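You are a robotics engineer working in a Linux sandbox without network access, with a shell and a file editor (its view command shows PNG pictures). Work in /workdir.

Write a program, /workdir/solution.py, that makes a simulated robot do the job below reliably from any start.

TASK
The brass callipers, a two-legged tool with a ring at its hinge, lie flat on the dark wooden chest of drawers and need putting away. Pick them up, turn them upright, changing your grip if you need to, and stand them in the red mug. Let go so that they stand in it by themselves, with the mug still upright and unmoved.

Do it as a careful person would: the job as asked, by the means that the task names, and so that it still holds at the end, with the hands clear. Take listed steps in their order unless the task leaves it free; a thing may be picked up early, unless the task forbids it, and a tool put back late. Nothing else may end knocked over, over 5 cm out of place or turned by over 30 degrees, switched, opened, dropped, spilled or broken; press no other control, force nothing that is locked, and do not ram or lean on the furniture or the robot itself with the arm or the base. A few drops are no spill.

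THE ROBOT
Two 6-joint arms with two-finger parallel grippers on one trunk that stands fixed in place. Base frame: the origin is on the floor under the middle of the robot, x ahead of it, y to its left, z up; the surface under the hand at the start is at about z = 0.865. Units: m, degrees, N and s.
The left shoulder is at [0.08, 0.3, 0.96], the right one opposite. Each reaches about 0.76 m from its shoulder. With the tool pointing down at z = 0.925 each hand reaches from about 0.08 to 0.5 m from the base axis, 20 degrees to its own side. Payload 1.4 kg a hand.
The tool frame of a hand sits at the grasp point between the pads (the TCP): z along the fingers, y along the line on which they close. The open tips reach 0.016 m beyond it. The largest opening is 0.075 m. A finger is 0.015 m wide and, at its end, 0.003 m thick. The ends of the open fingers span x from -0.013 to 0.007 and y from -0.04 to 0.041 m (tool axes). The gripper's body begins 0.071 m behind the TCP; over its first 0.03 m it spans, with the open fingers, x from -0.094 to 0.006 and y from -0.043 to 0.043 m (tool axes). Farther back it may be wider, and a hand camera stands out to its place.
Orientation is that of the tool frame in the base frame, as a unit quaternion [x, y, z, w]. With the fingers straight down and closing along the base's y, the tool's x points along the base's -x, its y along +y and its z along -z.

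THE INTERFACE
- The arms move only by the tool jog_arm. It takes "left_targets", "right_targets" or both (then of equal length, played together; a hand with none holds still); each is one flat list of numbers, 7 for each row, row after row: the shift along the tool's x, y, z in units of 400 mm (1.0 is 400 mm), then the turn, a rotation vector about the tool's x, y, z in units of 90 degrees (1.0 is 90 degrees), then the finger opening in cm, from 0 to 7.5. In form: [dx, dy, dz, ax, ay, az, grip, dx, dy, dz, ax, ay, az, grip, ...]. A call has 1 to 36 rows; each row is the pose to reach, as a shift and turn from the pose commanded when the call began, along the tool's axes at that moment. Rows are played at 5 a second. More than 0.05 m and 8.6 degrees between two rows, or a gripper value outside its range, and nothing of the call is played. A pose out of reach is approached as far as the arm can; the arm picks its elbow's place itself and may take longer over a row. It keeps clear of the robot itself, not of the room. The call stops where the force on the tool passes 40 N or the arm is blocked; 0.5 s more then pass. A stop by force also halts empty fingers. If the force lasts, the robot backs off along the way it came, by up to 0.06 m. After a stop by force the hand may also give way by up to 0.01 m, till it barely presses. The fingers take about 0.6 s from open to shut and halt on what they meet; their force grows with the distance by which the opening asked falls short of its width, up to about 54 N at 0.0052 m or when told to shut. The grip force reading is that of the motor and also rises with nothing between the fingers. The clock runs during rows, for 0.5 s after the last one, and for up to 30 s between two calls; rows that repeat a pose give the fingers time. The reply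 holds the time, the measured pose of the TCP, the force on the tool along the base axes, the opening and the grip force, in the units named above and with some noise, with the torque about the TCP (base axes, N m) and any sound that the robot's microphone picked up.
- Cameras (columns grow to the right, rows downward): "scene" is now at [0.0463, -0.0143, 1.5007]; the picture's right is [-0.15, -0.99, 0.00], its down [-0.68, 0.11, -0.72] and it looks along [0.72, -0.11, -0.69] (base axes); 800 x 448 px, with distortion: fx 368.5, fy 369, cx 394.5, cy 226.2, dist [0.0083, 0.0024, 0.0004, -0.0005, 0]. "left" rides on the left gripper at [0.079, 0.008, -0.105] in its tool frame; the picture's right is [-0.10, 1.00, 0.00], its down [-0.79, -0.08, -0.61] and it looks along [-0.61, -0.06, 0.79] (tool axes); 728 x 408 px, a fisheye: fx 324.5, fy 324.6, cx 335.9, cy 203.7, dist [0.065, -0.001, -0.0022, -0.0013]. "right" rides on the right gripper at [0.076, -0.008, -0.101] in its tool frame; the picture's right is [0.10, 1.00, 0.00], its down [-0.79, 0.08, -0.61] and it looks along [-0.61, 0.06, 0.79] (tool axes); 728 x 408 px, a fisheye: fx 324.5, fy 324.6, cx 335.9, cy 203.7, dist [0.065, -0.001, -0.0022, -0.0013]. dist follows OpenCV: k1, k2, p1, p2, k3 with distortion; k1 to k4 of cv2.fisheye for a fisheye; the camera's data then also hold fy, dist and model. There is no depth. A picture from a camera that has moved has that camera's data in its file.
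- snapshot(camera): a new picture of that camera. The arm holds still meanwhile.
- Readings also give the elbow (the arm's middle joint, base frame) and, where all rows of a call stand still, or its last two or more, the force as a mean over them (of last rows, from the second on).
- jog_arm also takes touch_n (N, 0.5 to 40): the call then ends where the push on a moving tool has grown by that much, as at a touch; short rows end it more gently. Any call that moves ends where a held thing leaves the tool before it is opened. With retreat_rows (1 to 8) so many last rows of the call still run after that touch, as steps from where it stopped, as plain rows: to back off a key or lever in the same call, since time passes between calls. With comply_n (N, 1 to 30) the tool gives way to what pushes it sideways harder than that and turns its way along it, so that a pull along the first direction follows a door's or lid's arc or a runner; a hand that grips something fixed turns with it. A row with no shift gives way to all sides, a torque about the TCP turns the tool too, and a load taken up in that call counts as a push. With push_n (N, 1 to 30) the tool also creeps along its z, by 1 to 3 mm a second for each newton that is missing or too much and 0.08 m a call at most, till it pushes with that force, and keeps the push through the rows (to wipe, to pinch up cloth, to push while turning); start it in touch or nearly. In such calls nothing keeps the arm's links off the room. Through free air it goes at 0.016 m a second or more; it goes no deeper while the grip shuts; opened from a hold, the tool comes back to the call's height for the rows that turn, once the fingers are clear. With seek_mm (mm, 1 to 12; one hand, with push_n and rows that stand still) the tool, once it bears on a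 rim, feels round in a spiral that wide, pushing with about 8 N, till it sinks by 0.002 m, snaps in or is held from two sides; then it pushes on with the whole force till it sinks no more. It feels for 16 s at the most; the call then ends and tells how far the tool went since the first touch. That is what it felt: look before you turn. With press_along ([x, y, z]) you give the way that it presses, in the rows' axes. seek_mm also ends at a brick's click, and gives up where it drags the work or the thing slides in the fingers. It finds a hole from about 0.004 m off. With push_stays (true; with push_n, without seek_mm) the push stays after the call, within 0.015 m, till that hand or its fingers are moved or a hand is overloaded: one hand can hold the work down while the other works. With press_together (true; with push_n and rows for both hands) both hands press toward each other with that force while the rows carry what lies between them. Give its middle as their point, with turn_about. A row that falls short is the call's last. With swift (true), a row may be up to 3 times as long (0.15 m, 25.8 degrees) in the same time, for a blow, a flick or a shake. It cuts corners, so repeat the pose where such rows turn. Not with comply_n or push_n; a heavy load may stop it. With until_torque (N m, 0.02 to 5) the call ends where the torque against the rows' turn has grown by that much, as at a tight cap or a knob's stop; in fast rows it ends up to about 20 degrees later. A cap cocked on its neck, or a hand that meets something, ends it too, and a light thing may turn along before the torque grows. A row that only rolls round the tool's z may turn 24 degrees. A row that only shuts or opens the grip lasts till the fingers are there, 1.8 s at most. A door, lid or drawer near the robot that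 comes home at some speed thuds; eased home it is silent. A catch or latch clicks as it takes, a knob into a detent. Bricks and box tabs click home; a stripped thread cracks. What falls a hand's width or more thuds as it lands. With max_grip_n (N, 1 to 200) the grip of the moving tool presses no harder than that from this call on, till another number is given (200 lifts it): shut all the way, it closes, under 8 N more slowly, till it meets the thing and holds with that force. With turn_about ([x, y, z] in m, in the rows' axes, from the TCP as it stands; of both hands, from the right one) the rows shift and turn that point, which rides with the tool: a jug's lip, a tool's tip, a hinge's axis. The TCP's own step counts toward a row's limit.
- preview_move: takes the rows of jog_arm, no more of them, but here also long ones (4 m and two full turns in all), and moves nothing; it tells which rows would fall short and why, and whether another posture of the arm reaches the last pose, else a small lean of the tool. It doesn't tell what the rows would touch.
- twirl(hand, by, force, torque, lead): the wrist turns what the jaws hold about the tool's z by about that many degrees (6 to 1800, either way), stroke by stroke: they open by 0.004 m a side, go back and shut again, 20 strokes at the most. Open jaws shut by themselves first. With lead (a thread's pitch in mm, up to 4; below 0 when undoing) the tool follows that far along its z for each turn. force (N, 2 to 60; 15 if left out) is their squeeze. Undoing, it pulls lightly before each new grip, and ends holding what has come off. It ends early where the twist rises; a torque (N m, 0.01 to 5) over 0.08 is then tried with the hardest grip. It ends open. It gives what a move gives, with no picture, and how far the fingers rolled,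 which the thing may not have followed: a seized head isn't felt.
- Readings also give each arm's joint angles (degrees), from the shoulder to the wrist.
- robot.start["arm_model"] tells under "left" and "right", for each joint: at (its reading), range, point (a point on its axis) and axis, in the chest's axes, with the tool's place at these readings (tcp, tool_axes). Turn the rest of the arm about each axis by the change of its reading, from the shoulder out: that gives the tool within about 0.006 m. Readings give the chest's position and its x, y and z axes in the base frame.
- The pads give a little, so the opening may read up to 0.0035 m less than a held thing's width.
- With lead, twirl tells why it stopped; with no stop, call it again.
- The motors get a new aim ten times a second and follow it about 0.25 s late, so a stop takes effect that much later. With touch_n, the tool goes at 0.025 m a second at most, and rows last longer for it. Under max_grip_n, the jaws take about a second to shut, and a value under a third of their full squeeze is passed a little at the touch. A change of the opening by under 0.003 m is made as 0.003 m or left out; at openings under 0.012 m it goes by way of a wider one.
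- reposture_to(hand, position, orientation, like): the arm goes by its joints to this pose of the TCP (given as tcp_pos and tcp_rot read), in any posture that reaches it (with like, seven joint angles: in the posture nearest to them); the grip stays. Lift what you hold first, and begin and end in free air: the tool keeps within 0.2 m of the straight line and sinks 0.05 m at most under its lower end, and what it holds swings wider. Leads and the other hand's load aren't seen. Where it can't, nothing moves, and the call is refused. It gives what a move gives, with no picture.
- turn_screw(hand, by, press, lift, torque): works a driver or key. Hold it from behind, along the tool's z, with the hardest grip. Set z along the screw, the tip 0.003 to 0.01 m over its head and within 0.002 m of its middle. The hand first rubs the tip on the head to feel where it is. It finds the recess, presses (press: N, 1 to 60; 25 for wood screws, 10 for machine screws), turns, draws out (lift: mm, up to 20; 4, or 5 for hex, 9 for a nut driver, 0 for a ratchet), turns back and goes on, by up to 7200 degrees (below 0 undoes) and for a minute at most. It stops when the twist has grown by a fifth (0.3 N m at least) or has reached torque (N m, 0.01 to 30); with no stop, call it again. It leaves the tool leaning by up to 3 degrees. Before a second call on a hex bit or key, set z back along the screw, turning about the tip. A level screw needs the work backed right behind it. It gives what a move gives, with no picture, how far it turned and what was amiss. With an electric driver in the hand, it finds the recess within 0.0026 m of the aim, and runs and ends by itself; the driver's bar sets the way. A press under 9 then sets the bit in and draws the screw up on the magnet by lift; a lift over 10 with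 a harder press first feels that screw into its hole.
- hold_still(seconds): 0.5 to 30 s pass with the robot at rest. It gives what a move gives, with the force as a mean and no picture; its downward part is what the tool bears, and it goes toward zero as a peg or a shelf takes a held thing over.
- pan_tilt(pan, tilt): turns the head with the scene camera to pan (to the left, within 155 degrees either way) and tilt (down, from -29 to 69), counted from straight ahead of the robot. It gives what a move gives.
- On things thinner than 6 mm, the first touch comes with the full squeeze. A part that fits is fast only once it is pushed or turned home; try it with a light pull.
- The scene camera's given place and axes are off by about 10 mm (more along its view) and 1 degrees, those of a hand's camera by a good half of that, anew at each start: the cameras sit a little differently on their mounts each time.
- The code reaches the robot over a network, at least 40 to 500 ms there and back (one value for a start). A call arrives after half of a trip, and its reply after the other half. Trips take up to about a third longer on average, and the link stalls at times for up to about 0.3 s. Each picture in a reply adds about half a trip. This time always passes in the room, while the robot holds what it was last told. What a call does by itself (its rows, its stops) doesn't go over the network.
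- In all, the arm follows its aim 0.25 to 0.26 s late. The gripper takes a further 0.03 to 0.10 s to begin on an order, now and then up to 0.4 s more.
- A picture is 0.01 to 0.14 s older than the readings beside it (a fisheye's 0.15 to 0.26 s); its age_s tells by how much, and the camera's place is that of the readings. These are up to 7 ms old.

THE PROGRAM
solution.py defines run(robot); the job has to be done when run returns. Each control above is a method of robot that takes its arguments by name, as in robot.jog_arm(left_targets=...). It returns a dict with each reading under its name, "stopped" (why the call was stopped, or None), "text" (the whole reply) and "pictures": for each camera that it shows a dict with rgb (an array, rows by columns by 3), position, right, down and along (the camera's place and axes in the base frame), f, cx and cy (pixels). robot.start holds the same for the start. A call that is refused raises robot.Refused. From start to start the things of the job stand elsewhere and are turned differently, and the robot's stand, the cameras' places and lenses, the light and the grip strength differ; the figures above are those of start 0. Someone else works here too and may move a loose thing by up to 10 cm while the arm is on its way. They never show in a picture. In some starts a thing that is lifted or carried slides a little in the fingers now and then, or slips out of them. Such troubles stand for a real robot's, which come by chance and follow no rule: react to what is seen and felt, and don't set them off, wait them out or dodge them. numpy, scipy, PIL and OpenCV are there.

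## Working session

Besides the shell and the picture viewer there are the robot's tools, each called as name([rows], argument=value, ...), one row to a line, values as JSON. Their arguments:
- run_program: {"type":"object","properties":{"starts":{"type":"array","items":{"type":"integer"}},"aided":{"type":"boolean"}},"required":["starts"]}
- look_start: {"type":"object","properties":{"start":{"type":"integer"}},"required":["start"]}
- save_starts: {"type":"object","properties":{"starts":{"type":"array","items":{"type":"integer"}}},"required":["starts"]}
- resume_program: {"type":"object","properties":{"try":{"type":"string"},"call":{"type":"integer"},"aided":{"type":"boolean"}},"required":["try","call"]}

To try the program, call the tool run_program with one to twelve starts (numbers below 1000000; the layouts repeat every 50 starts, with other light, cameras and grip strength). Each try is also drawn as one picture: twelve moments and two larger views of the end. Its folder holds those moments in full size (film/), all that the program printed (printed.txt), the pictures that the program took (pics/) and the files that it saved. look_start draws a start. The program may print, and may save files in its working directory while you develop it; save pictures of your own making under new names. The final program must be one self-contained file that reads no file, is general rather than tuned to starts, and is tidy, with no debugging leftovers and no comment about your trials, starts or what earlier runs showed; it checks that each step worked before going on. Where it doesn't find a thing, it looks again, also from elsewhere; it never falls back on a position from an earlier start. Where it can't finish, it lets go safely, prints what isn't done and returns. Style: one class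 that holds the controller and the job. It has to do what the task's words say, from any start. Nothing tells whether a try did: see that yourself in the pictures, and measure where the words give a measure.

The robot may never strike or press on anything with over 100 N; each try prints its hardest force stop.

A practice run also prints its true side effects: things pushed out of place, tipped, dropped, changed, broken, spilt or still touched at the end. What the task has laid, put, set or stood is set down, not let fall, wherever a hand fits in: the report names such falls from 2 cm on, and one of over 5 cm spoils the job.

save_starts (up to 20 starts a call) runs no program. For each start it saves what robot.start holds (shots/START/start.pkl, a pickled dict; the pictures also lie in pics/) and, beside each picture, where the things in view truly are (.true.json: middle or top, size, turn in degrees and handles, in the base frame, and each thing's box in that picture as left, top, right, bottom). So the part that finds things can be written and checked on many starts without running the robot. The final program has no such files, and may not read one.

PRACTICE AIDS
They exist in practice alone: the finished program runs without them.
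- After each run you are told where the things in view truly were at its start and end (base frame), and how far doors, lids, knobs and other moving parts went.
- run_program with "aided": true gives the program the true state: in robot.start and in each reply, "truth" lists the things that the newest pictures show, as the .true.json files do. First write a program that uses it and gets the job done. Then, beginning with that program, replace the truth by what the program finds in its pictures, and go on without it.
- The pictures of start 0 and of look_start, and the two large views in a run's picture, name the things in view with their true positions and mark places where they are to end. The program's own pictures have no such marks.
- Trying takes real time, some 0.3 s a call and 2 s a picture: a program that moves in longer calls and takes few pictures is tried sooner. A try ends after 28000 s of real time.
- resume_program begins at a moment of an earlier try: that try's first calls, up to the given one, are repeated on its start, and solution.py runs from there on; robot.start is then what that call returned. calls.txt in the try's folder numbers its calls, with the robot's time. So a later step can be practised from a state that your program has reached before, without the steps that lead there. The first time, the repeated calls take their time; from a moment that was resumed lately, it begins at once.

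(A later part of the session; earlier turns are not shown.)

```bash
cd /workdir; sed -n 1,480p dev/src/b_job.py
```

```text
# ----------------------------------------------------------------------------------------- job

PINCH = np.array([0.0, 0.0, 0.016])     # the middle between the fingertips, in the tool frame
Spot = namedtuple('Spot', 'place slant opening widths steepest')
HINGE = Spot(np.zeros(3), 0, 0.046, (0.016, 0.026), 22)
LEG_SPOTS = [Spot(np.array([x, side * y, 0]), -10 * side, 0.034, (0.003, 0.013), 42)
             for x, y in ((-0.075, 0.0175), (-0.09, 0.020)) for side in (1, -1)]
Grip = namedtuple('Grip', 'hand spot facing tilt')
Hold = namedtuple('Hold', 'hand taken load')    # the tool's pose at the grip, and theirs in the tool
LOOK_HEIGHT = 0.05
HOVER = 0.045                           # how far the tips pass above the mug's rim
ASIDES = (0, 8, -8, 16, -16, 25, 35, 45, -25)   # how far the hand may turn from its arm at the mug
HELD_UP = 0.012                         # a tool this far above its command is resting on something
BEST_TILT = 10                          # lays the ends of the fingers flat on the top
ATTEMPTS = 16
EMPTY = 0.003                           # fingers shut farther than this hold nothing
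MAP_XS, MAP_YS = np.arange(0.2, 0.95, 0.003), np.arange(-0.75, 0.45, 0.003)


class Setback(Exception):
    """A step did not work; the job goes on from a fresh look."""


def between(start, end, step, swing):
    """Evenly spaced poses after start up to end, at most step (m) and swing (degrees) apart."""
    shift, spin = end[0] - start[0], rotation_vector(end[1] @ start[1].T)
    count = int(max(1, np.ceil(np.linalg.norm(shift) / step), np.ceil(np.linalg.norm(spin) / swing)))
    return [(start[0] + shift * part, rotation(spin * part) @ start[1])
            for part in np.arange(1, count + 1) / count]


def along_path(start, path, step=0.02, swing=5):
    poses = []
    for first, second in zip([start, *path], path):
        poses += between(first, second, step, swing)
    return np.array([pos for pos, _ in poses]), np.array([rot for _, rot in poses])


def blend(sightings):
    """The vector that best fits these (vector, rows that weigh its error) pairs."""
    return np.linalg.lstsq(np.vstack([rows for _, rows in sightings]),
                           np.hstack([rows @ vector for vector, rows in sightings]), rcond=None)[0]


def grip_pose(hinge, yaw, grip, height=0.0):
    """Tool poses with the fingertips at a height over a spot of the lying callipers."""
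    rot = orient(yaw + grip.facing + grip.spot.slant, grip.tilt)
    return hinge + turn('z', yaw) @ grip.spot.place + (height - 0.005) * UP - rot @ PINCH, rot


class CallipersJob:
    """The controller and the job."""

    def __init__(self, robot):
        self.robot = robot
        self.readings = robot.start
        self.aim = {hand: self.pose(hand) for hand in SIDE}
        self.opening = {hand: 0.075 for hand in SIDE}
        self.wood = dict.fromkeys(('scene', *SIDE), (80.0, 45.0, 15.0))
        self.mount = {}                   # by hand: where its camera shows the tool, tool axes
        self.scene_shift = np.zeros(3)    # brings the scene camera's places to the arm's
        self.mug = None
        self.columns = None               # mug and handle as upright cylinders (x, y, radius, top)
        self.edge = None                  # x of the top's front edge
        self.shelf = None                 # x and y of the corner of what stands at its left end
        self.clutter = None
        self.pale = None
        self.map_origin = None
        self.berth = 0.06                 # room to keep; less once a hand has checked the head's view
        self.failed_grips = []
        self.hold = None
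        self.seen_standing = False

    # ----------------------------------------------------------------------------------- motion

    def pose(self, hand):
        return (np.array(self.readings[hand + '_tcp_pos']),
                Rotation.from_quat(self.readings[hand + '_tcp_rot']).as_matrix())

    def gap(self, hand):
        return self.readings[hand + '_finger_gap']

    def move(self, hand, path, step=0.035, swing=7, rest=0, exact=True, **options):
        """Go through the poses of path in straight lines.

        A stop on the way is a setback; if exact, so is a pose that is out of reach.
        """
        poses = list(zip(*along_path(self.aim[hand], path, step, swing)))
        poses += poses[-1:] * rest
        while poses:
            batch, poses = poses[:36], poses[36:]
            origin, axes = self.aim[hand]
            rows = [np.r_[(pos - origin) @ axes / 0.4, rotation_vector(axes.T @ rot) / 90,
                          self.opening[hand] * 100] for pos, rot in batch]
            self.readings = self.robot.jog_arm(**{hand + '_targets': np.ravel(rows).tolist()},
                                               **options)
            self.aim[hand] = batch[-1]
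            if self.readings['stopped'] or 'out of reach' in self.readings['text']:
                self.aim[hand] = self.pose(hand)
                if self.readings['stopped'] or exact:
                    raise Setback(self.readings['stopped'] or f'the {hand} arm fell short')

    def shift(self, hand, by, **options):
        pos, rot = self.aim[hand]
        self.move(hand, [(pos + by, rot)], **options)

    def lag(self, hand):
        """How far the soft joints leave the tool from its command."""
        return self.pose(hand)[0] - self.aim[hand][0]

    def settle(self, hand, within=0.002, rounds=3):
        """Bring the tool to the pose last commanded, by commanding beyond it."""
        goal = self.aim[hand]
        for _ in range(rounds):
            pos, rot = self.pose(hand)
            miss, askew = goal[0] - pos, goal[1] @ rot.T
            if np.linalg.norm(miss) > 0.05:
                raise Setback(f'the {hand} arm did not get to its aim')
            if np.linalg.norm(miss) < within and np.linalg.norm(rotation_vector(askew)) < 1.5:
                return
            self.move(hand, [(self.aim[hand][0] + 0.85 * miss, askew @ self.aim[hand][1])], rest=1)

    def steer(self, hand, place, within=None):
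        """Go to a place from where the tool really is, then make up for its lag sideways."""
        self.shift(hand, place - self.pose(hand)[0], step=0.008)
        for _ in range(3 if within else 0):
            pos, rot = self.pose(hand)
            aside = (place - pos) @ rot[:, 1]
            if abs(aside) < within:
                return
            self.shift(hand, aside * rot[:, 1], rest=1)

    def set_opening(self, hand, opening, **options):
        self.opening[hand] = opening
        self.move(hand, [self.aim[hand]], rest=2, **options)

    def rise(self, hand, height):
        """Go straight up, tilting the fingers outward only as far as the wrist needs."""
        pos, rot = self.aim[hand]
        outward = turn('z', heading(pos - SHOULDER[hand]))
        path = []
        for up in (height / 3, height):
            rots = outward @ turn('y', -np.linspace(0, min(200 * up, 20), 9)) @ outward.T @ rot
            margins = np.minimum(joint_margin(hand, pos + up * UP, rots), 7)
            path.append((pos + up * UP, rots[margins.argmax()]))
        self.move(hand, path, step=0.015, exact=False)

    def room(self, pos, rot, balls):
        """The least distance from a body's balls to the mug and the shelf, for each pose."""
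        centres = carry(balls[:, :3], pos, rot)
        beside = np.linalg.norm(centres[..., None, :2] - self.columns[:, :2], axis=-1)
        above = centres[..., None, 2] - self.columns[:, 3]
        mug = np.hypot(np.maximum(beside - self.columns[:, 2], 0), np.maximum(above, 0)).min(-1)
        shelf = np.linalg.norm(np.maximum(self.shelf - centres[..., :2], 0), axis=-1)
        return (np.minimum(mug, shelf) - balls[:, 3]).min(-1)

    def travel(self, hand, goal, load=None, exact=True):
        """Go to a pose by the first of a few routes that is within reach and clear of things."""
        start = self.aim[hand]
        balls = hand_balls(self.opening[hand])
        if load is not None:
            balls = np.vstack([balls, carry_balls(CALLIPERS_BALLS, *load)])

        def drawn_in(pose, up, back, straighten=0.0):
            out = (pose[0] - SHOULDER[hand]) * [1, 1, 0]
            easy = orient(heading(out), max(25, np.degrees(np.arccos(-pose[1][2, 2]))))
            rot = rotation(straighten * rotation_vector(easy @ pose[1].T)) @ pose[1]
            return pose[0] + up * UP - back * unit(out), rot

        detours = [(0.05, 0.02), (0.02, 0.07), (0.10, 0.05), (0.07, 0.12), (0.15, 0.10),
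                   (0.06, 0.04, 0.5), (0.10, 0.05, 1), (0.15, 0.10, 1)]
        firsts, lasts = ([[]] + [[drawn_in(pose, *detour)] for detour in detours] for pose in (start, goal))
        best, best_rating = None, -0.015 if exact else -np.inf
        for first, last in sorted(product(firsts, lasts), key=lambda pair: len(pair[0] + pair[1])):
            route = first + last + [goal]
            pos, rot = along_path(start, route)
            least = min(3, joint_margin(hand, *start), joint_margin(hand, *goal)) - 0.5
            rating = min(0, joint_margin(hand, pos, rot).min() - least) / 100
            if self.shelf is not None:
                ends = min(self.berth, self.room(*start, balls), self.room(*goal, balls))
                rating += min(0, self.room(pos, rot, balls).min() - ends + 0.002)
            lowest = (carry(balls[:, :3], pos, rot)[..., 2] - balls[:, 3]).min(-1)
            rating += min(0, lowest.min() - min(lowest[0], lowest[-1], TOP + 0.04) + 0.003)
            if rating > best_rating:
                best, best_rating = route, rating
            if rating == 0:
                break
        if best is None:
            raise Setback(f'no clear way for the {hand} hand')
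        self.move(hand, best, exact=exact)

    def park(self, hand, out=0.0):
        """Take an empty hand up and then back beside the trunk, out of the head's view."""
        pos = self.pose(hand)[0]
        home = np.array([0.25, (0.36 + out) * SIDE[hand], 0.99]), orient(0, 15)
        if np.linalg.norm(pos - home[0]) < 0.025:
            return
        if pos[2] < TOP + LOOK_HEIGHT:
            self.rise(hand, TOP + LOOK_HEIGHT + 0.02 - pos[2])
        self.travel(hand, home, exact=False)
        if np.linalg.norm(self.lag(hand)) > 0.012:
            self.aim[hand] = self.pose(hand)

    # ---------------------------------------------------------------------------------- looking

    def look(self, camera):
        """A new picture, with the camera's place put right as far as it is known, and its maps."""
        view = view_of(self.robot.snapshot(camera=camera)['pictures'][camera])
        wood = wood_colour(view)
        if wood is not None:
            self.wood[camera] = wood
        maps = colour_maps(view, self.wood[camera])
        if camera == 'scene':
            view['pos'] += self.scene_shift
        elif camera in self.mount:
            view['pos'] -= self.pose(camera)[1] @ self.mount[camera]
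        return view, maps

    def find_mug(self, view, maps, near=None):
        """The middle of the mug's mouth and its axes as this picture shows them, or None."""
        if near is None:
            places = plane_grid(np.arange(0.28, 0.85, 0.006), np.arange(-0.6, 0.4, 0.006), TOP)
            spread = [0.015, 0.015, 0.001, 0.5, 0.5, 0.01]
        else:
            ray, span = unit(near - view['pos']), np.arange(-0.06, 0.061, 0.004)
            aside = unit(np.cross(ray, UP))
            shifts = np.stack(np.meshgrid(span[5::5], span, span), -1)
            places = near + shifts @ [ray, aside, np.cross(aside, ray)]
            spread = [0.02, 0.02, 0.015, 4, 4, 0.01]
        score, place = search_mug(view, maps, places.reshape(-1, 3))
        if score < 0.4:
            return None
        layers = [(maps['red'], MUG_WALL), (maps['white'], MUG_RIM)]
        place, axes, shares = fit_outline(view, layers, place, np.eye(3), spread,
                                          (5, 3, 2) if near is None else (10, 7, 5, 3, 2))
        self.log('mug', round(score, 2), place, rotation_vector(axes), shares)  # DEV
        return (place + MUG_HEIGHT * axes[:, 2], axes) if min(shares) > 0.3 else None

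    def note_mug(self, view, maps):
        """Bring the mug's place up to date from a scene picture; tells whether it was seen."""
        found = self.find_mug(view, maps)
        if found is None:
            return False
        place = found[0] - MUG_HEIGHT * UP
        if self.mug is None or np.linalg.norm(place - self.mug) > 0.008:
            ways = turn('z', handle_headings(view, maps['red'], place))[:, :2, 0]
            self.columns = np.array([[*place[:2], MUG_RADIUS, TOP + MUG_HEIGHT]] + [
                [*(place[:2] + way * out), 0.013, TOP + 0.087] for way in ways for out in (0.05, 0.065)])
        self.mug = place
        return True

    def look_at_mug(self, camera):
        """A new picture and its maps, with the camera's place reckoned from the mug; or None."""
        view, maps = self.look(camera)
        if camera == 'scene':
            return (view, maps) if self.note_mug(view, maps) else None
        mug = self.find_mug(view, maps, self.mug)
        if mug is None:
            return None
        view['pos'] = self.mug + MUG_HEIGHT * UP + (view['pos'] - mug[0]) @ mug[1]
        view['rot'] = mug[1].T @ view['rot']
        return view, maps

    def mug_has_moved(self, view, maps):
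        before = self.mug
        return self.note_mug(view, maps) and np.linalg.norm(self.mug - before) > 0.008

    def find_lying(self, view, maps, least=0.5):
        """The hinge's place and the heading of the lying callipers in a scene picture, or None."""
        score, hinge, yaw = search_callipers(view, maps['brass'], (self.edge - 0.01, self.edge + 0.5),
                                             (-0.68, 0.36), np.arange(-180, 180, 3))
        if score < 0.15:
            return None
        hinge, axes, (share,) = fit_outline(view, [(maps['brass'], CALLIPERS)], hinge, turn('z', yaw),
                                            [0.01, 0.01, 0.001, 0.5, 0.5, 5], (3, 2, 2))
        self.log('lying', round(score, 2), hinge, heading(axes[:, 0]), share)  # DEV
        return (np.r_[hinge[:2], LYING_HEIGHT], heading(axes[:, 0])) if share > least else None

    def stands_in_mug(self, view, maps):
        """Whether a picture shows the callipers' hinge end sticking out of the mug."""
        ways = product(range(0, 360, 5), range(0, 35, 2), (-24, -8, 8, 24, 90), (-0.005, 0.008, 0.02))
        way, lean, spin, back = np.array(list(ways)).T
        rot = turn('z', way) @ turn('y', lean - 90) @ turn('x', spin)
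        tips = self.mug + (MUG_HEIGHT - MUG_DEPTH) * UP - back[:, None] * turn('z', way)[..., 0]
        scores = match_callipers(view, maps['brass'], tips - rot @ TIPS, rot, shown=0.04)
        self.log('standing', scores.max(), np.c_[way, lean, spin, back * 1000][scores.argmax()])  # DEV
        return scores.max() > 0.42

    def map_top(self, view, maps, hinge, yaw):
        """Map how far each place on the top is from other things, and where it is pale."""
        grid = plane_grid(MAP_XS, MAP_YS, TOP)
        pixels = project(view, grid)
        self.map_origin = grid[0, 0]
        own = carry(CALLIPERS_BALLS[:, :3], hinge, turn('z', yaw))
        apart = np.linalg.norm(grid[..., None, :] - own, axis=-1) - CALLIPERS_BALLS[:, 3]
        other = (apart.min(-1) > 0.018) & (grid[..., 0] > self.edge + 0.02)
        taken = (cv2.GaussianBlur(sample(maps['clutter'], pixels, 1), (0, 0), 0.8) > 0.5) & other
        self.clutter = ndimage.distance_transform_edt(~taken) * 0.003
        self.pale = ((sample(maps['white'], pixels) > 0.3) & other).astype(float)
        self.keep('map', (taken, self.pale, self.edge, hinge, yaw, self.columns))  # DEV

    def on_map(self, layer, points):
        return sample(layer, (points - self.map_origin)[..., 1::-1] / 0.003)

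    def shift_scene(self, offset):
        """Move all that the head has seen, and will see, to where a hand finds it."""
        self.scene_shift = self.scene_shift + offset
        self.map_origin = self.map_origin + offset
        self.mug = self.mug + offset
        self.columns[:, :2] += offset[:2]
        self.shelf = self.shelf + offset[:2]
        self.edge += offset[0]
        self.berth = 0.035

    def survey(self):
        """Look over the top with both hands aside: the lying callipers, or None if they stand."""
        for pan, tilt, out in ((0, 55, 0), (20, 48, 0.08), (-25, 60, 0.08), (0, 42, 0.14)):
            for hand in SIDE:
                self.park(hand, out)
            if abs(np.subtract(self.readings['head pan, tilt'], (pan, tilt))).max() > 1.5:
                self.readings = self.robot.pan_tilt(pan=pan, tilt=tilt)
            sight = self.look_at_mug('scene')
            if sight is None:
                continue
            view, maps = sight
            self.edge = front_edge(view)
            self.shelf = shelf_corner(view, maps['white'], self.edge)
            self.log('edge', self.edge, 'shelf', self.shelf)  # DEV
            standing = self.stands_in_mug(view, maps) or self.seen_standing
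            lying = self.find_lying(view, maps, 0.8 if standing else 0.5)
            if lying is not None:
                self.seen_standing = False
                self.map_top(view, maps, *lying)
                return lying
            if standing:
                return None
        raise Setback('the mug or the callipers are not to be seen')

    def inspect(self, hand, hinge, yaw, leeway):
        """The pose of the lying callipers as the hand's own camera shows it.

        They lie level, so a slope of theirs is really the hand's, and their place allows for it.
        """
        view, maps = self.look(hand)
        pos, rot = self.pose(hand)
        if hand not in self.mount:
            offset = finger_offset(view, maps['finger'], pos, rot, self.gap(hand))
            if offset is None:
                raise Setback('the hand camera does not show the fingers clearly')
            self.mount[hand] = offset @ rot
            view['pos'] -= offset
            self.log('mount', self.mount[hand])  # DEV
        score, place, turned = search_callipers(
            view, maps['brass'], *(hinge[:2, None] + [-leeway, leeway]), yaw + np.arange(-16, 17, 2))
        if score > 0.2:
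            place, axes, (share,) = fit_outline(
                view, [(maps['brass'], CALLIPERS)], place, turn('z', turned),
                [0.02, 0.02, 0.012, 3, 3, 5], (12, 10, 7, 5, 3, 2))
            self.log('inspect', round(score, 2), place, rotation_vector(axes @ turn('z', -yaw)), share)  # DEV
            if share > 0.55:
                return pos + turn('z', heading(axes[:, 0])) @ axes.T @ (place - pos), axes
        raise Setback('the callipers are not where they were seen')

    def follow(self, hand, hinge, axes, shown):
        """Their pose from close by, where only so much of the legs is sure to show."""
        view, maps = self.look(hand)
        shifts = plane_grid(np.arange(-0.016, 0.0161, 0.002), np.arange(-0.016, 0.0161, 0.002), 0)
        places = hinge + shifts.reshape(-1, 3)
        scores = match_callipers(view, maps['brass'], places, axes, shown)
        place, found, (share,) = fit_outline(view, [(maps['brass'], CALLIPERS)], places[scores.argmax()],
                                             axes, [0.01, 0.01, 0.002, 1, 1, 3], (12, 9, 6, 4, 2))
        self.log('follow', round(scores.max(), 2), place, place - hinge, rotation_vector(found @ axes.T), share)  # DEV
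        if share < 0.22:
            raise Setback('the callipers are not where they were seen')
        return place, found

    # --------------------------------------------------------------------------------- planning

    def grip_fits(self, hinge, yaw, grip, room):
        """Whether the hand can come down on callipers in these poses with this grip."""
        pos, rot = grip_pose(hinge, yaw, grip)
        return ((joint_margin(grip.hand, pos, rot) > 4)
                & (joint_margin(grip.hand, pos + 0.02 * UP, rot) > 2)
                & (self.room(pos, rot, hand_balls(grip.spot.opening)) > room))

    def hinge_tilt(self, hand, hinge, yaw, most, room=0.015):
        """The best tilt up to most at which the hand can take the hinge; infinite if there is none."""
        tilts = np.full(np.shape(yaw), np.inf)
        for tilt in sorted(range(2, most + 1, 2), key=lambda tilt: -abs(tilt - BEST_TILT + 0.5)):
            fits = self.grip_fits(hinge, yaw, Grip(hand, HINGE, 0, tilt), room)
            tilts = np.where(fits, tilt, tilts)
        pose = grip_pose(hinge, yaw, Grip(hand, HINGE, 0, 0))
        tips = carry(hand_balls(HINGE.opening)[:2, :3], *pose)
        return np.where(self.on_map(self.clutter, tips).min(-1) > 0.008, tilts, np.inf)

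    def standing_pose(self, hand, load, spares=(0.02, 0.012, 0.004)):
        """The tool pose that holds the callipers' tips in the mug's mouth, or None.

        They lean a little away from the hand, so that they have only a short way to the rim,
        and so far that the fingers never point above level.  Some reach is left to spare.
        """
        least_lean = np.degrees(np.arctan2(load[1][2, 0], -load[1][0, 0]))
        outward = heading(self.mug - SHOULDER[hand])
        ways = outward - SIDE[hand] * np.array(ASIDES)
        for spare, least_room, lean, way in product(spares, (0.025, 0.015, 0.006), (11, 7), ways):
            axes = turn('z', way) @ turn('y', max(lean, least_lean) - 90)
            rot = axes @ load[1].T
            pos = self.entry(axes) - rot @ (load[0] + load[1] @ TIPS)
            ends = pos + np.outer([-MUG_DEPTH, HOVER, HOVER], UP)
            ends[2] += spare * turn('z', outward)[:, 0]
            if (joint_margin(hand, ends, rot).min() > 2
                    and self.room(ends[0], rot, hand_balls(0.05)[4:]) > least_room):
                return pos, rot
        return None

    def carriers(self):
        """For each hand that can reach the mug, the most tilt with which it may take the hinge."""
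        most = {}
        for spare in (0.02, 0.008):
            for hand, tilt in product(SIDE, (16, 12, 8)):
                rot = orient(0, tilt)
                load = PINCH + 0.005 * rot[2], rot.T
                if hand not in most and self.standing_pose(hand, load, [spare]):
                    most[hand] = tilt
            if most:
                return most
        raise Setback('the mug is out of reach')

    def entry(self, axes):
        """Where the tips are to enter the mouth so that the legs end just short of the rim."""
        ahead = unit(np.cross(axes[:, 1], UP))
        slope = axes[:, 0] @ ahead / axes[2, 0]
        return self.mug + MUG_HEIGHT * UP + np.clip(0.021 - MUG_DEPTH * slope, -0.013, 0.005) * ahead

    def slide_goals(self, carriers, hinge, yaw):
        """Free places and headings for the callipers, each with its cost.

        First those where a carrier can take the hinge, then those that lead toward them.
        All leave room for a finger on either side of it.
        """
        steps = np.arange(-0.24, 0.241, 0.015)
        dx, dy, spin = (a.ravel() for a in np.meshgrid(steps, steps, np.arange(-100, 101, 10)))
        goals, yaws = hinge + np.c_[dx, dy, 0 * dx], yaw + spin
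        balls = np.vstack([CALLIPERS_BALLS, [(0, side * 0.025, 0, 0.005) for side in (1, -1)]])
        points = carry(balls[:, :3], goals, turn('z', yaws))
        free = (self.on_map(self.clutter, points) - balls[:, 3]).min(-1)
        inside = points[..., 0].min(-1) - self.edge
        balance = np.minimum(goals[:, 0], (goals + turn('z', yaws) @ BALANCE)[:, 0]) - self.edge
        good = (free > 0.006) & (inside > -0.025) & (balance > 0.045)
        goals, yaws = goals[good], yaws[good]
        costs = (np.maximum(0, 0.02 - free[good]) / 0.015 + np.maximum(0, 0.01 - inside[good]) / 0.03
                 + np.linalg.norm(goals - hinge, axis=1) / 0.2 + abs(yaws - yaw) / 90)
        taking, nearing = np.full((2, len(goals)), np.inf)
        for hand, most in carriers.items():
            out = (goals - SHOULDER[hand]) * [1, 1, 0]
            reach, askew = np.linalg.norm(out, axis=1), abs(wrap(yaws - heading(out)))
            near = reach < 0.55
            tilts = np.full((2, len(goals)), np.inf)
            tilts[:, near] = [self.hinge_tilt(hand, goals[near] + slack * unit(out[near]), yaws[near], most)
                              for slack in (0, 0.018)]
            taking = np.minimum(taking, np.maximum(0, tilts.max(0) - 10) / 5 + (askew / 70) ** 2)
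            nearing = np.minimum(nearing, np.maximum(0, reach - 0.46) / 0.02 + askew / 15)
        for total in (costs + taking, costs + nearing):
            order = np.argsort(total)[:min(500, np.isfinite(total).sum())]
            yield goals[order], yaws[order], total[order]

    def plan_slide(self, carriers, hinge, yaw, like=None):
        """A grip and a way over the top toward where a carrier can take the hinge."""
        grips = [grip for grip in self.sliding_grips(hinge, yaw)
                 if like is None or (grip.hand, grip.facing) == (like.hand, like.facing)]
        for goals, yaws, costs in self.slide_goals(carriers, hinge, yaw):
            plans = []
            for grip, pull in product(grips, (0.0, 0.03, 0.06)) if len(goals) else []:
                hinges, headings = self.slide_ways(hinge, yaw, goals, yaws, grip, pull)
                total = costs + self.slide_costs(hinges, headings, grip) + self.misgivings(grip)
                best = total.argmin()
                plans.append((total[best], grip, hinges[best], headings[best]))
            plan = min(plans, key=lambda plan: plan[0], default=(np.inf,))
```

```bash
cd /workdir; sed -n 481,1000p dev/src/b_job.py; cat dev/src/c_dev.py
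```

```text
            if np.isfinite(plan[0]):
                self.log('plan', plan[0], (plan[1].hand, plan[1].spot.place, plan[1].facing, plan[1].tilt), plan[2][[0, 3, -1], :2], plan[3][[0, -1]], 'edge', self.edge)  # DEV
                return plan[1:]
        raise Setback('no way to bring the callipers within reach')

    def sliding_grips(self, hinge, yaw):
        """The grips with which the callipers can be slid from where they lie."""
        for hand in SIDE:
            for facing in (0, 180):
                for spot in (*LEG_SPOTS, HINGE):
                    grips = [Grip(hand, spot, facing, tilt) for tilt in range(6, spot.steepest + 1, 4)]
                    yield from [grip for grip in grips if self.grip_fits(hinge, yaw, grip, 0.006)][:3:2]

    def misgivings(self, grip):
        """A cost for each time that a grip like this one has failed."""
        return sum(0.7 + 0.7 * (grip.spot is other.spot) for other in self.failed_grips
                   if (other.hand, other.facing) == (grip.hand, grip.facing))

    @staticmethod
    def slide_ways(hinge, yaw, goals, yaws, grip, pull):
        """Poses of the callipers on ways that begin with a straight pull toward the hand."""
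        back = -pull * turn('z', yaw + grip.facing)[:, 0]
        part = np.r_[np.zeros(3), np.linspace(0, 1, 13)]
        pulled = np.r_[0, 1 / 3, 2 / 3, np.ones(13)][:, None]
        hinges = hinge + pulled * back + part[:, None] * (goals - hinge - back)[:, None]
        return hinges, yaw + part * (yaws - yaw)[:, None]

    def slide_costs(self, hinges, yaws, grip):
        """What speaks against each way of sliding; infinite for one that cannot be gone."""
        pos, rot = grip_pose(hinges, yaws, grip)
        balls = hand_balls(grip.spot.opening)
        axes = turn('z', yaws)
        fingertips = carry(balls[:2, :3], pos, rot)
        points = np.concatenate([carry(CALLIPERS_BALLS[:, :3], hinges, axes), fingertips], -2)
        free = self.on_map(self.clutter, points) - np.r_[CALLIPERS_BALLS[:, 3], balls[:2, 3]]
        room = np.minimum(self.room(pos, rot, balls), self.room(hinges, axes, CALLIPERS_BALLS))
        crowding = np.maximum(0, np.minimum(free[:, :1], 0.016) - free).max((1, 2))
        nearness = np.maximum(0, np.minimum(room[:, :1], 0.03) - room).max(1)
        overhang = np.maximum(0, self.edge + 0.015 - fingertips[..., 0]).max((1, 2))
        balance = (hinges + axes @ BALANCE)[..., 0] - self.edge
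        margin = joint_margin(grip.hand, pos, rot).min(1)
        possible = ((margin > 3) & (room.min(1) > 0.005)
                    & (crowding < 0.018) & (overhang < 0.03)
                    & (balance.min(1) >= np.minimum(balance[:, 0], 0.04)))
        cost = (crowding / 0.008 + nearness / 0.012 + overhang / 0.015 + grip.tilt / 30
                + np.maximum(0, 0.025 - room[:, 0]) / 0.01 + 0.3 * (grip.hand == 'left')
                + np.maximum(0, 7 - margin) / 5 + self.on_map(self.pale, points).mean((1, 2)))
        return np.where(possible, cost, np.inf)

    # --------------------------------------------------------------------------------- handling

    def station(self, grip, middle, way):
        """A pose from which the hand's camera shows all that lies round a place, best facing so."""
        outward = heading(middle - SHOULDER[grip.hand])
        balls = hand_balls(grip.spot.opening)
        stations = []
        for part, height, tilt in product((0, 0.3, 0.6, 1), (0.16, 0.19, 0.22), range(4, 47, 6)):
            facing = way + part * wrap(outward - way)
            rot = orient(facing, tilt)
            back = 0.125 + height * np.tan(np.radians(tilt + 4))
            pos = middle - back * turn('z', facing)[:, 0] + height * UP - rot @ HAND_EYE
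            if joint_margin(grip.hand, pos, rot) > 5:
                flaws = 0.01 * part + 0.05 * height + 0.0002 * abs(tilt - BEST_TILT)
                stations.append((min(self.berth, self.room(pos, rot, balls)) - flaws, (pos, rot)))
        if not stations:
            raise Setback('no place from which the hand can look at the callipers')
        return max(stations, key=lambda station: station[0])[1]

    def approach(self, grip, hinge, yaw):
        """Bring the open hand to where its camera shows all of the callipers, and look.

        Gives their place and axes, and how far that is from where the head saw them.
        """
        hand, middle = grip.hand, hinge + turn('z', yaw) @ BALANCE
        self.opening[hand] = grip.spot.opening
        station = self.station(grip, middle, yaw + grip.facing)
        expected = hinge
        for _ in range(2):
            self.travel(hand, station)
            self.settle(hand, 0.006, 1)
            if self.mug_has_moved(*self.look('scene')):
                raise Setback('the mug has been moved')
            place, axes = self.inspect(hand, hinge, yaw, 0.06)
            offset = (place + axes @ BALANCE - middle) * [1, 1, 0]
            self.log('agree', offset, wrap(heading(axes[:, 0]) - yaw))  # DEV
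            if abs(wrap(heading(axes[:, 0]) - yaw)) > 10:
                break
            if np.linalg.norm((place - expected)[:2]) < 0.016:
                self.shift_scene(offset)
                return place, axes, offset
            self.park(hand)
            again = self.find_lying(*self.look('scene'))
            if again is None or np.linalg.norm(again[0] - hinge) > 0.005:
                break
            expected = place
        raise Setback('the callipers have been moved')

    def touch_down(self, hand, first, highest=np.inf):
        """Go down by first, then in short steps till the tool rests lightly on something.

        Above the height highest, only a clear push counts as resting.
        """
        self.shift(hand, -first * UP, step=0.008)
        for _ in range(15):
            height = self.pose(hand)[0][2]
            self.shift(hand, -0.004 * UP, rest=1)
            lag = self.lag(hand)[2]
            if height - self.pose(hand)[0][2] < 0.0012 and (height < highest or lag > HELD_UP):
                self.shift(hand, max(0.004, lag - 0.005) * UP)
                return
        raise Setback('nothing was met on the way down')

    def come_down(self, grip, place, axes):
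        """Set the open fingers on the top astride the spot; gives the callipers' pose there."""
        hand, shown = grip.hand, 0.05 if grip.spot is HINGE else LEG_LENGTH
        local_pos, local_rot = grip_pose(np.zeros(3), 0, grip, 0.017)
        for _ in range(3):
            level = turn('z', heading(axes[:, 0]))
            askew = rotation(np.clip(rotation_vector(axes @ level.T), -3, 3)) @ level
            if joint_margin(hand, place + askew @ local_pos, askew @ local_rot) > 2:
                level = askew
            above = place + axes @ grip.spot.place + level @ (local_pos - grip.spot.place)
            self.travel(hand, (above, level @ local_rot))
            self.settle(hand)
            place, axes = self.follow(hand, place, axes, shown)
            above = place + axes @ grip.spot.place + level @ (local_pos - grip.spot.place)
            self.shift(hand, (above - self.pose(hand)[0]) * [1, 1, 0])
            self.touch_down(hand, 0.022)
            if grip.spot is not HINGE:
                return place, axes
            pos, rot = self.pose(hand)
            place[2] = (pos + rot @ PINCH)[2] + 0.005
            place, axes = self.follow(hand, place, axes, shown)
            miss = (place - 0.005 * axes[:, 2] - pos) @ rot - PINCH
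            self.log('miss', miss)  # DEV
            if abs(miss[0]) < 0.004 and abs(miss[1]) < 0.006:
                return place, axes
            self.rise(hand, 0.02)
        raise Setback('the fingers did not come to the hinge')

    def close_on(self, grip, force):
        self.set_opening(grip.hand, 0, max_grip_n=force)
        if not grip.spot.widths[0] < self.gap(grip.hand) < grip.spot.widths[1]:
            raise Setback('the fingers did not close on the callipers')

    def let_go(self, hand, opening):
        """Open on the top without pressing on it, and rise clear of the callipers."""
        self.shift(hand, 0.7 * self.lag(hand))
        self.set_opening(hand, opening)
        self.rise(hand, 0.03)

    def slide(self, carriers, hinge, yaw):
        """Draw the callipers over the top to where their hinge can be taken from above."""
        grip, hinges, yaws = self.plan_slide(carriers, hinge, yaw)
        self.failed_grips.append(grip)
        place, axes, offset = self.approach(grip, hinge, yaw)
        hinges = hinges + offset
        if np.linalg.norm(offset) > 0.007:
            grip, hinges, yaws = self.plan_slide(carriers, hinge + offset, yaw, grip)
            self.opening[grip.hand] = grip.spot.opening
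        self.come_down(grip, place, axes)
        try:
            self.close_on(grip, 30)
            pos, rot = grip_pose(hinges, yaws, grip)
            start, tool = self.aim[grip.hand]
            fade = np.linspace(1, 0, len(pos))[:, None]
            pos += (start - pos[0]) * np.c_[fade, fade, np.ones_like(fade)]
            self.move(grip.hand, list(zip(pos, rot @ rot[0].T @ tool))[1:], step=0.015, swing=5)
            self.steer(grip.hand, np.r_[pos[-1, :2], self.pose(grip.hand)[0][2]])
            self.check_hold(grip.hand)
        finally:
            self.let_go(grip.hand, grip.spot.opening - 0.006)
        self.failed_grips.clear()

    def take(self, hand, hinge, yaw, tilt):
        """Take the callipers by the hinge and lift them off the top."""
        grip = Grip(hand, HINGE, 0, tilt)
        place, axes, _ = self.approach(grip, hinge, yaw)
        tilt = self.hinge_tilt(hand, place, heading(axes[:, 0]), self.carriers().get(hand, 0), 0.005)
        if not np.isfinite(tilt):
            raise Setback('the hinge is out of reach')
        place, axes = self.come_down(grip._replace(tilt=tilt), place, axes)
        pos, rot = self.pose(hand)
        self.hold = Hold(hand, (pos, rot), ((place - pos) @ rot * [1, 0, 1], rot.T @ axes))
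        self.close_on(grip, 200)
        self.rise(hand, 0.05)

    def lay_back(self):
        """End a carry that went wrong: what is still held goes back to where it was taken."""
        hand, (pos, rot), load = self.hold
        if self.gap(hand) > EMPTY and self.pose(hand)[0][2] > pos[2] + 0.01:
            self.park(OTHER[hand])
            self.draw_out(hand, load)
            self.travel(hand, (pos + 0.03 * UP, rot), load, exact=False)
            if np.linalg.norm(self.pose(hand)[0] - pos) > 0.055:
                raise Setback('the callipers could not be brought back')
            self.touch_down(hand, 0.02, pos[2] + 0.004)
        self.let_go(hand, HINGE.opening)
        self.hold = None

    def draw_out(self, hand, load):
        """Lift the held callipers clear of the mug if they are in it or close above it."""
        pos, rot = self.pose(hand)
        tips = pos + rot @ (load[0] + load[1] @ TIPS) - self.mug - MUG_HEIGHT * UP
        if np.linalg.norm(tips[:2]) < 0.06 and tips[2] < HOVER - 0.015:
            self.shift(hand, (HOVER - tips[2]) * UP, step=0.01, exact=False)

    def check_hold(self, hand):
        if self.gap(hand) < EMPTY:
            raise Setback('the callipers slipped out of the fingers')

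    def feel_load(self, hand, load):
        """The callipers' pose in the fingers: the same load, unless the hand's camera shows a slip."""
        self.check_hold(hand)
        view, maps = self.look(hand)
        pos, rot = self.pose(hand)
        hinge, axes = pos + rot @ load[0], rot @ load[1]
        place, found, share = find_gripped(view, maps['brass'], hinge, axes)
        self.log('gripped', (place - hinge) @ rot, rotation_vector(rot.T @ found @ load[1].T), share)  # DEV
        self.keep('fit', (hand, view['pos'], view['rot'], place, found, None))  # DEV
        slip = np.linalg.norm(place - hinge) / 0.007, np.linalg.norm(rotation_vector(found @ axes.T)) / 8
        return ((place - pos) @ rot, rot.T @ found) if share > 0.22 and max(slip) > 1 else load

    def watch_posts(self, hand):
        """Two lists of poses from which the free hand sees the mug from different sides."""
        rim = self.mug + MUG_HEIGHT * UP
        balls = hand_balls(0.075)
        pos, rot = self.aim[OTHER[hand]]
        forearm = np.linspace(pos + rot @ WRIST, self.readings[OTHER[hand] + '_elbow'], 8)
        other = np.vstack([carry_balls(balls, pos, rot), np.c_[forearm, np.full(8, 0.05)]])
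        other = np.vstack([other - [0, 0, down, 0] for down in (0, 0.07, 0.14)])
        behind = heading(rot[:, 2])
        posts = {}
        for aside, tilt, distance in product(range(40, 121, 5), (33, 22, 42), (0.33, 0.37, 0.29, 0.42)):
            way = behind - SIDE[hand] * aside
            rot = orient(way, tilt)
            pos = rim - distance * orient(way, tilt + 27)[:, 2] - rot @ HAND_EYE
            centres = carry(balls[:, :3], pos, rot)[:, None]
            apart = np.linalg.norm(centres - other[:, :3], axis=-1) - other[:, 3] - balls[:, 3:]
            if (abs(way) < 85 and joint_margin(hand, pos, rot) > 8 and apart.min() > 0.055
                    and self.room(pos, rot, balls) > 0.04):
                posts.setdefault((aside, tilt), (pos, rot))
        if not posts:
            raise Setback('no place from which the free hand can watch')
        first = min(posts)[0]
        self.log('posts', [sorted(posts, key=lambda key: abs(key[0] - aside))[:3] for aside in (first + 45, first)])  # DEV
        return [[posts[key] for key in sorted(posts, key=lambda key: abs(key[0] - aside))[:4]]
                for aside in (first + 45, first)]

    def watch(self, hand, posts, tips, axes):
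        """Sight the tips from the first of these posts that serves, and keep that one first."""
        for _ in posts:
            self.travel(hand, posts[0], exact=False)
            sighting = self.sight_tips(hand, tips, axes)
            if sighting:
                return sighting
            posts.append(posts.pop(0))
        return None

    def sight_tips(self, camera, tips, axes):
        """Where a camera shows the tips against the mug, with rows that weigh that; or None."""
        sight = self.look_at_mug(camera)
        if sight is None:
            return None
        view, maps = sight
        place, found, share = find_held(view, maps['brass'], tips, axes)
        self.log('held', camera, place - tips, rotation_vector(found @ axes.T), share)  # DEV
        self.keep('fit', (camera, view['pos'], view['rot'], place - found @ TIPS, found, self.mug))  # DEV
        if share < 0.4:
            return None
        ray = unit(place - view['pos'])
        across = unit(np.cross(ray, found[:, 0]))
        if camera == 'scene':
            return place, np.array([across / 0.004])
        return place, np.array([across / 0.001, np.cross(ray, across) / 0.006])

    def turn_upright(self, hand, load):
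        """Raise the hinge till the legs hang down, still over the free place where they lay."""
        pos, rot = self.aim[hand]
        axes = turn('z', heading(rot @ load[1][:, 0])) @ turn('y', BEST_TILT - 90)
        pose = np.r_[pos[:2], TOP + 0.19], axes @ load[1].T
        if joint_margin(hand, *pose) > 4 and self.room(pose[0], axes, CALLIPERS_BALLS) > 0.03:
            self.travel(hand, pose, load)

    def hover(self, hand, load):
        """Hold the callipers upright over the mug; gives the other hand's places to watch from."""
        pose = self.standing_pose(hand, load)
        if pose is None:
            raise Setback('the mug is out of reach')
        self.park(OTHER[hand])
        self.travel(hand, (pose[0] + HOVER * UP, pose[1]), load)
        self.opening[OTHER[hand]] = 0.075
        return self.watch_posts(OTHER[hand])

    def line_up(self, hand, load):
        """Bring the tips close over the mug's mouth; gives the tool's place with them in it."""
        sides, mug = self.hover(hand, load), self.mug
        error = np.zeros(3)
        for _ in range(8):
            felt = self.feel_load(hand, load)
            pos, rot = self.pose(hand)
            axes = rot @ load[1]
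            tips = pos + rot @ load[0] + axes @ TIPS
            sightings = [self.sight_tips('scene', tips + error, axes)]
            if felt is not load or np.linalg.norm(self.mug - mug) > 0.015:
                self.draw_out(hand, load)
                load, sides, mug = felt, self.hover(hand, felt), self.mug
                continue
            sightings += [self.watch(OTHER[hand], posts, tips + error, axes) for posts in sides]
            sides.reverse()
            sightings = [sighting for sighting in sightings if sighting]
            if len(sightings) < 2:
                break
            error = blend([(tips, np.diag([70, 70, 170])), *sightings]) - tips
            miss = tips + error - self.entry(axes)
            self.log('aim', miss @ turn('z', heading(axes[:, 1]) - 90), 'error', error, 'lean', axes[:, 0])  # DEV
            self.keep('aim', (tips + error - self.mug, axes))  # DEV
            if np.linalg.norm(miss[:2]) < 0.005 and miss[2] < 0.04:
                return pos - miss, load
            self.steer(hand, pos - miss + np.clip(miss[2] - 0.002, 0.026, 0.033) * UP, 0.0012)
        raise Setback('the tips could not be brought over the mug')

    def lower(self, hand, mouth, depth, stride):
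        """Lower the tips to a depth under the mouth; tells whether they got there freely."""
        for _ in range(10):
            height = self.pose(hand)[0][2]
            left = height - mouth[2] + depth
            if left < 0.004:
                return True
            self.steer(hand, np.r_[mouth[:2], height - min(stride, left)], 0.002)
            self.check_hold(hand)
            if self.lag(hand)[2] > HELD_UP:
                break
        return False

    def release(self, hand):
        """Open, draw the hand back from the standing callipers and see that they stay."""
        self.set_opening(hand, 0.05, max_grip_n=200)
        self.hold = None
        back = unit(self.aim[hand][1][:, 2] * [1, 1, 0])
        self.shift(hand, 0.015 * UP - 0.08 * back, step=0.015, rest=4)
        sight = self.look_at_mug(OTHER[hand])
        self.seen_standing = sight is not None and self.stands_in_mug(*sight)

    def stand(self):
        """Turn the callipers upright, lower them to the mug's floor and leave them there.

        A tip that lands on the rim holds the tool up or turns the callipers in the fingers.
        """
        hand = self.hold.hand
        load = self.feel_load(hand, self.hold.load)
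        self.turn_upright(hand, load)
        for _ in range(3):
            mouth, load = self.line_up(hand, self.feel_load(hand, load))
            if (self.lower(hand, mouth, 0.02, 0.012) and self.feel_load(hand, load) is load
                    and self.lower(hand, mouth, MUG_DEPTH - 0.016, 0.026)):
                self.touch_down(hand, 0.004, mouth[2] - MUG_DEPTH + 0.01)
                self.log('floor', self.pose(hand)[0][2] - mouth[2] + MUG_DEPTH)  # DEV
                self.release(hand)
                return
            self.log('TROUBLE not in')  # DEV
            self.draw_out(hand, load)
        raise Setback('the callipers did not go into the mug')

    def attempt(self):
        """Look, then do the next thing that is needed; tells whether the job is done."""
        if self.hold:
            self.lay_back()
        lying = self.survey()
        if lying is None:
            return True
        hinge, yaw = lying
        carriers = self.carriers()
        tilt, hand = min((float(self.hinge_tilt(hand, hinge, yaw, most)), hand)
                         for hand, most in carriers.items())
        if np.isfinite(tilt):
            self.take(hand, hinge, yaw, tilt)
            self.stand()
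        else:
            self.slide(carriers, hinge, yaw)
        return False

    def wind_up(self):
        """Put down what is still held and take both hands away."""
        with suppress(Setback, self.robot.Refused):
            if self.hold:
                self.lay_back()
        with suppress(Setback, self.robot.Refused):
            if self.hold:
                self.let_go(self.hold.hand, HINGE.opening)
            for hand in SIDE:
                self.park(hand)

    def run(self):
        for _ in range(ATTEMPTS):
            try:
                if self.attempt():
                    print('The callipers stand in the mug.')
                    return
            except (Setback, self.robot.Refused) as setback:
                print('Setback:', setback)
                self.log('SETBACK', setback)  # DEV
        self.wind_up()
        print('Not done: the callipers were not seen standing in the mug.')


def run(robot):
    CallipersJob(robot).run()


# ======== development harness
import pickle, traceback, time
_LOG = open('log.txt', 'w'); _KEEP = []
def _fmt(x):
    if isinstance(x, np.ndarray):
        return str(np.round(x * 1000, 1).tolist()) + 'mm' if abs(x).max() < 0.1 else str(np.round(x, 4 if abs(x).max() < 1.6 else 1).tolist())
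    if isinstance(x, (float, np.floating)): return '%.3f' % x
    if isinstance(x, (list, tuple)): return '(' + ', '.join(_fmt(y) for y in x) + ')'
    return str(x)
def _log(*a): _LOG.write(' '.join(_fmt(x) for x in a) + '\n'); _LOG.flush()
CallipersJob.log = staticmethod(_log)
CallipersJob.keep = staticmethod(lambda tag, data: _KEEP.append((tag, data)))
class _Proxy:
    def __init__(s, robot): s.r = robot; s.start = robot.start; s.n = 0; s.last = robot.start; s.Refused = robot.Refused; s.job = None
    def __getattr__(s, name):
        def call(**kw):
            r = getattr(s.r, name)(**kw); s.n += 1
            if name == 'snapshot':
                _KEEP.append(('snap', dict(n=s.n, camera=kw['camera'], picture=r['pictures'][kw['camera']], truth=r.get('truth'), state={k: v for k, v in s.last.items() if k not in ('pictures', 'text', 'truth')})))
                t = {x['name']: x for x in r.get('truth') or []}; c = t.get('brass map callipers'); m = t.get('red mug')
                _log('#%d snap' % s.n, kw['camera'], c and '%s y%d t%d' % (c['centre'], c['yaw'], c['tilt']), m and str(m['top'][:2]))
            else:
                s.last = r
                if name != 'jog_arm': _log('#%d' % s.n, name, kw)
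            return r
        return call
_move = CallipersJob.move
def _logged_move(self, hand, path, *a, **kw):
    try: _move(self, hand, path, *a, **kw)
    finally:
        r = self.readings; p, R = self.pose(hand); g, G = path[-1]
        extra = [l for l in r['text'].split('\n') if not l.startswith(('time', 'left_', 'right_', 'chest', 'head', 'truth')) and 'joints allow' not in l]
        _log('#%d' % self.robot.n, 't%.0f' % r['time'], hand[0], 'at %d %d %.1f' % tuple(p * 1000), 'lag %.0f %.0f %.0f' % tuple((p - g) * 1000), 'r%.1f' % np.linalg.norm(rotation_vector(R @ G.T)), 'g%.1f' % (1000 * self.gap(hand)), str(extra)[:200] if extra else '')
CallipersJob.move = _logged_move
def run(robot):
    t0 = time.process_time()
    try: CallipersJob(_Proxy(robot)).run()
    except Exception: _log(traceback.format_exc()); print(traceback.format_exc()[-600:])
    finally:
        _log('cpu', time.process_time() - t0); pickle.dump(_KEEP, open('keep.pkl', 'wb'))
```

```bash
cd /workdir; ls; ls dev; cat dev/own.py; cat dev/ed.py; cat dev/brief.sh; cat dev/sim2.sh; ls -d */ | head; ls tries 2>/dev/null | tail -30
```

```text
__pycache__
dev
log.txt
pics
runs
shots
solution.py
start0
acc.py
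b_job_v1.py
brief.sh
build.sh
cam.py
e.py
e1.py
e2.py
e3.py
e4.py
e5.py
ed.py
fits.py
kin.py
lib.py
m0.png
m1.png
m2.png
mont.py
own.py
p1.py
show.sh
sim.py
sim2.sh
src
src_v3
src_v4
summ.py
t1.py
t2.py
t3.py
t4.py
t5.py
t6.py
v1.py
v10.py
v2.py
v3.py
v4.py
v5.py
v6.py
v7.py
v8.py
v9.py
z.png
z1.png
z2.png
import sys,glob,pickle,time; sys.path.insert(0,'/workdir/dev')
from v2 import *
ims=[]
for d in sorted(glob.glob(f'/workdir/runs/{sys.argv[1]}*')):
    K=pickle.load(open(d+'/keep.pkl','rb')); print(d); wood=None; load=None
    for tag,x in K:
        if tag=='snap':
            last=x
            if x['camera']=='right':
                v=view_of(x['picture']); w=wood_colour(v); wood=wood if w is None else w
                st=x['state']; tp=np.array(st['right_tcp_pos']); tr=Rotation.from_quat(st['right_tcp_rot']).as_matrix()
                if tp[2]<0.89:
                    tilt=np.degrees(np.arccos(-tr[2,2])); r=orient(0,tilt); load=(np.array([0,0,0.011]),r.T)
        if tag=='fit' and x[5] is None:
            v['pos']=x[1]; m=colour_maps(v,wood); t0=time.time()
            P,R,sh=find_gripped(v,m['brass'],tp+tr@load[0],tr@load[1])
            print(' ',last['n'],'tilt %.0f'%tilt,np.round(((P-tp)@tr-load[0])*1000,1),np.round(rotation_vector(tr.T@R@load[1].T),1),'%.2f'%sh,'%.1fs'%(time.time()-t0))
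            ims.append(draw(v,[CALLIPERS],P,R,P-0.02*R[:,0],170,320))
ims=ims[::2][:10]
while len(ims)%5: ims.append(ims[0]*0)
cv2.imwrite('/workdir/dev/z.png',np.vstack([np.hstack(ims[i:i+5]) for i in range(0,len(ims),5)])[...,::-1])
class Ed:
    def __init__(s,f): s.f='/workdir/dev/src/'+f; s.s=open(s.f).read()
    def sub(s,a,b):
        assert s.s.count(a)==1,(s.s.count(a),a); s.s=s.s.replace(a,b)
    def block(s,start,end,new):
        i=s.s.index(start); j=s.s.index(end,i) if end else len(s.s); s.s=s.s[:i]+new+s.s[j:]
    def save(s): open(s.f,'w').write(s.s)
#!/bin/bash
for d in /workdir/runs/$1*; do echo "== ${d##*/}"; awk '/^SETBACK|^TROUBLE|Error/{print substr($0,1,100)} /^plan/{printf "plan%s%s ",$2,$3} /^miss/{printf "m%s%s ",$2,$3} /^aim/{printf "a%s%s%s ",$2,$3,$4} /^floor/{printf "fl%s ",$2} /^standing/{if($2>0.25)printf "st%s ",$2} END{print ""}' $d/log.txt; done
#!/bin/bash
cd /workdir; python3 dev/sim.py $1 "range($2,$3,2)" > /tmp/a.txt 2>&1 & python3 dev/sim.py $1 "range($2+1,$3,2)" > /tmp/b.txt 2>&1; wait; cat /tmp/a.txt /tmp/b.txt > /tmp/sim_$1.txt
__pycache__/
dev/
pics/
runs/
shots/
start0/
```

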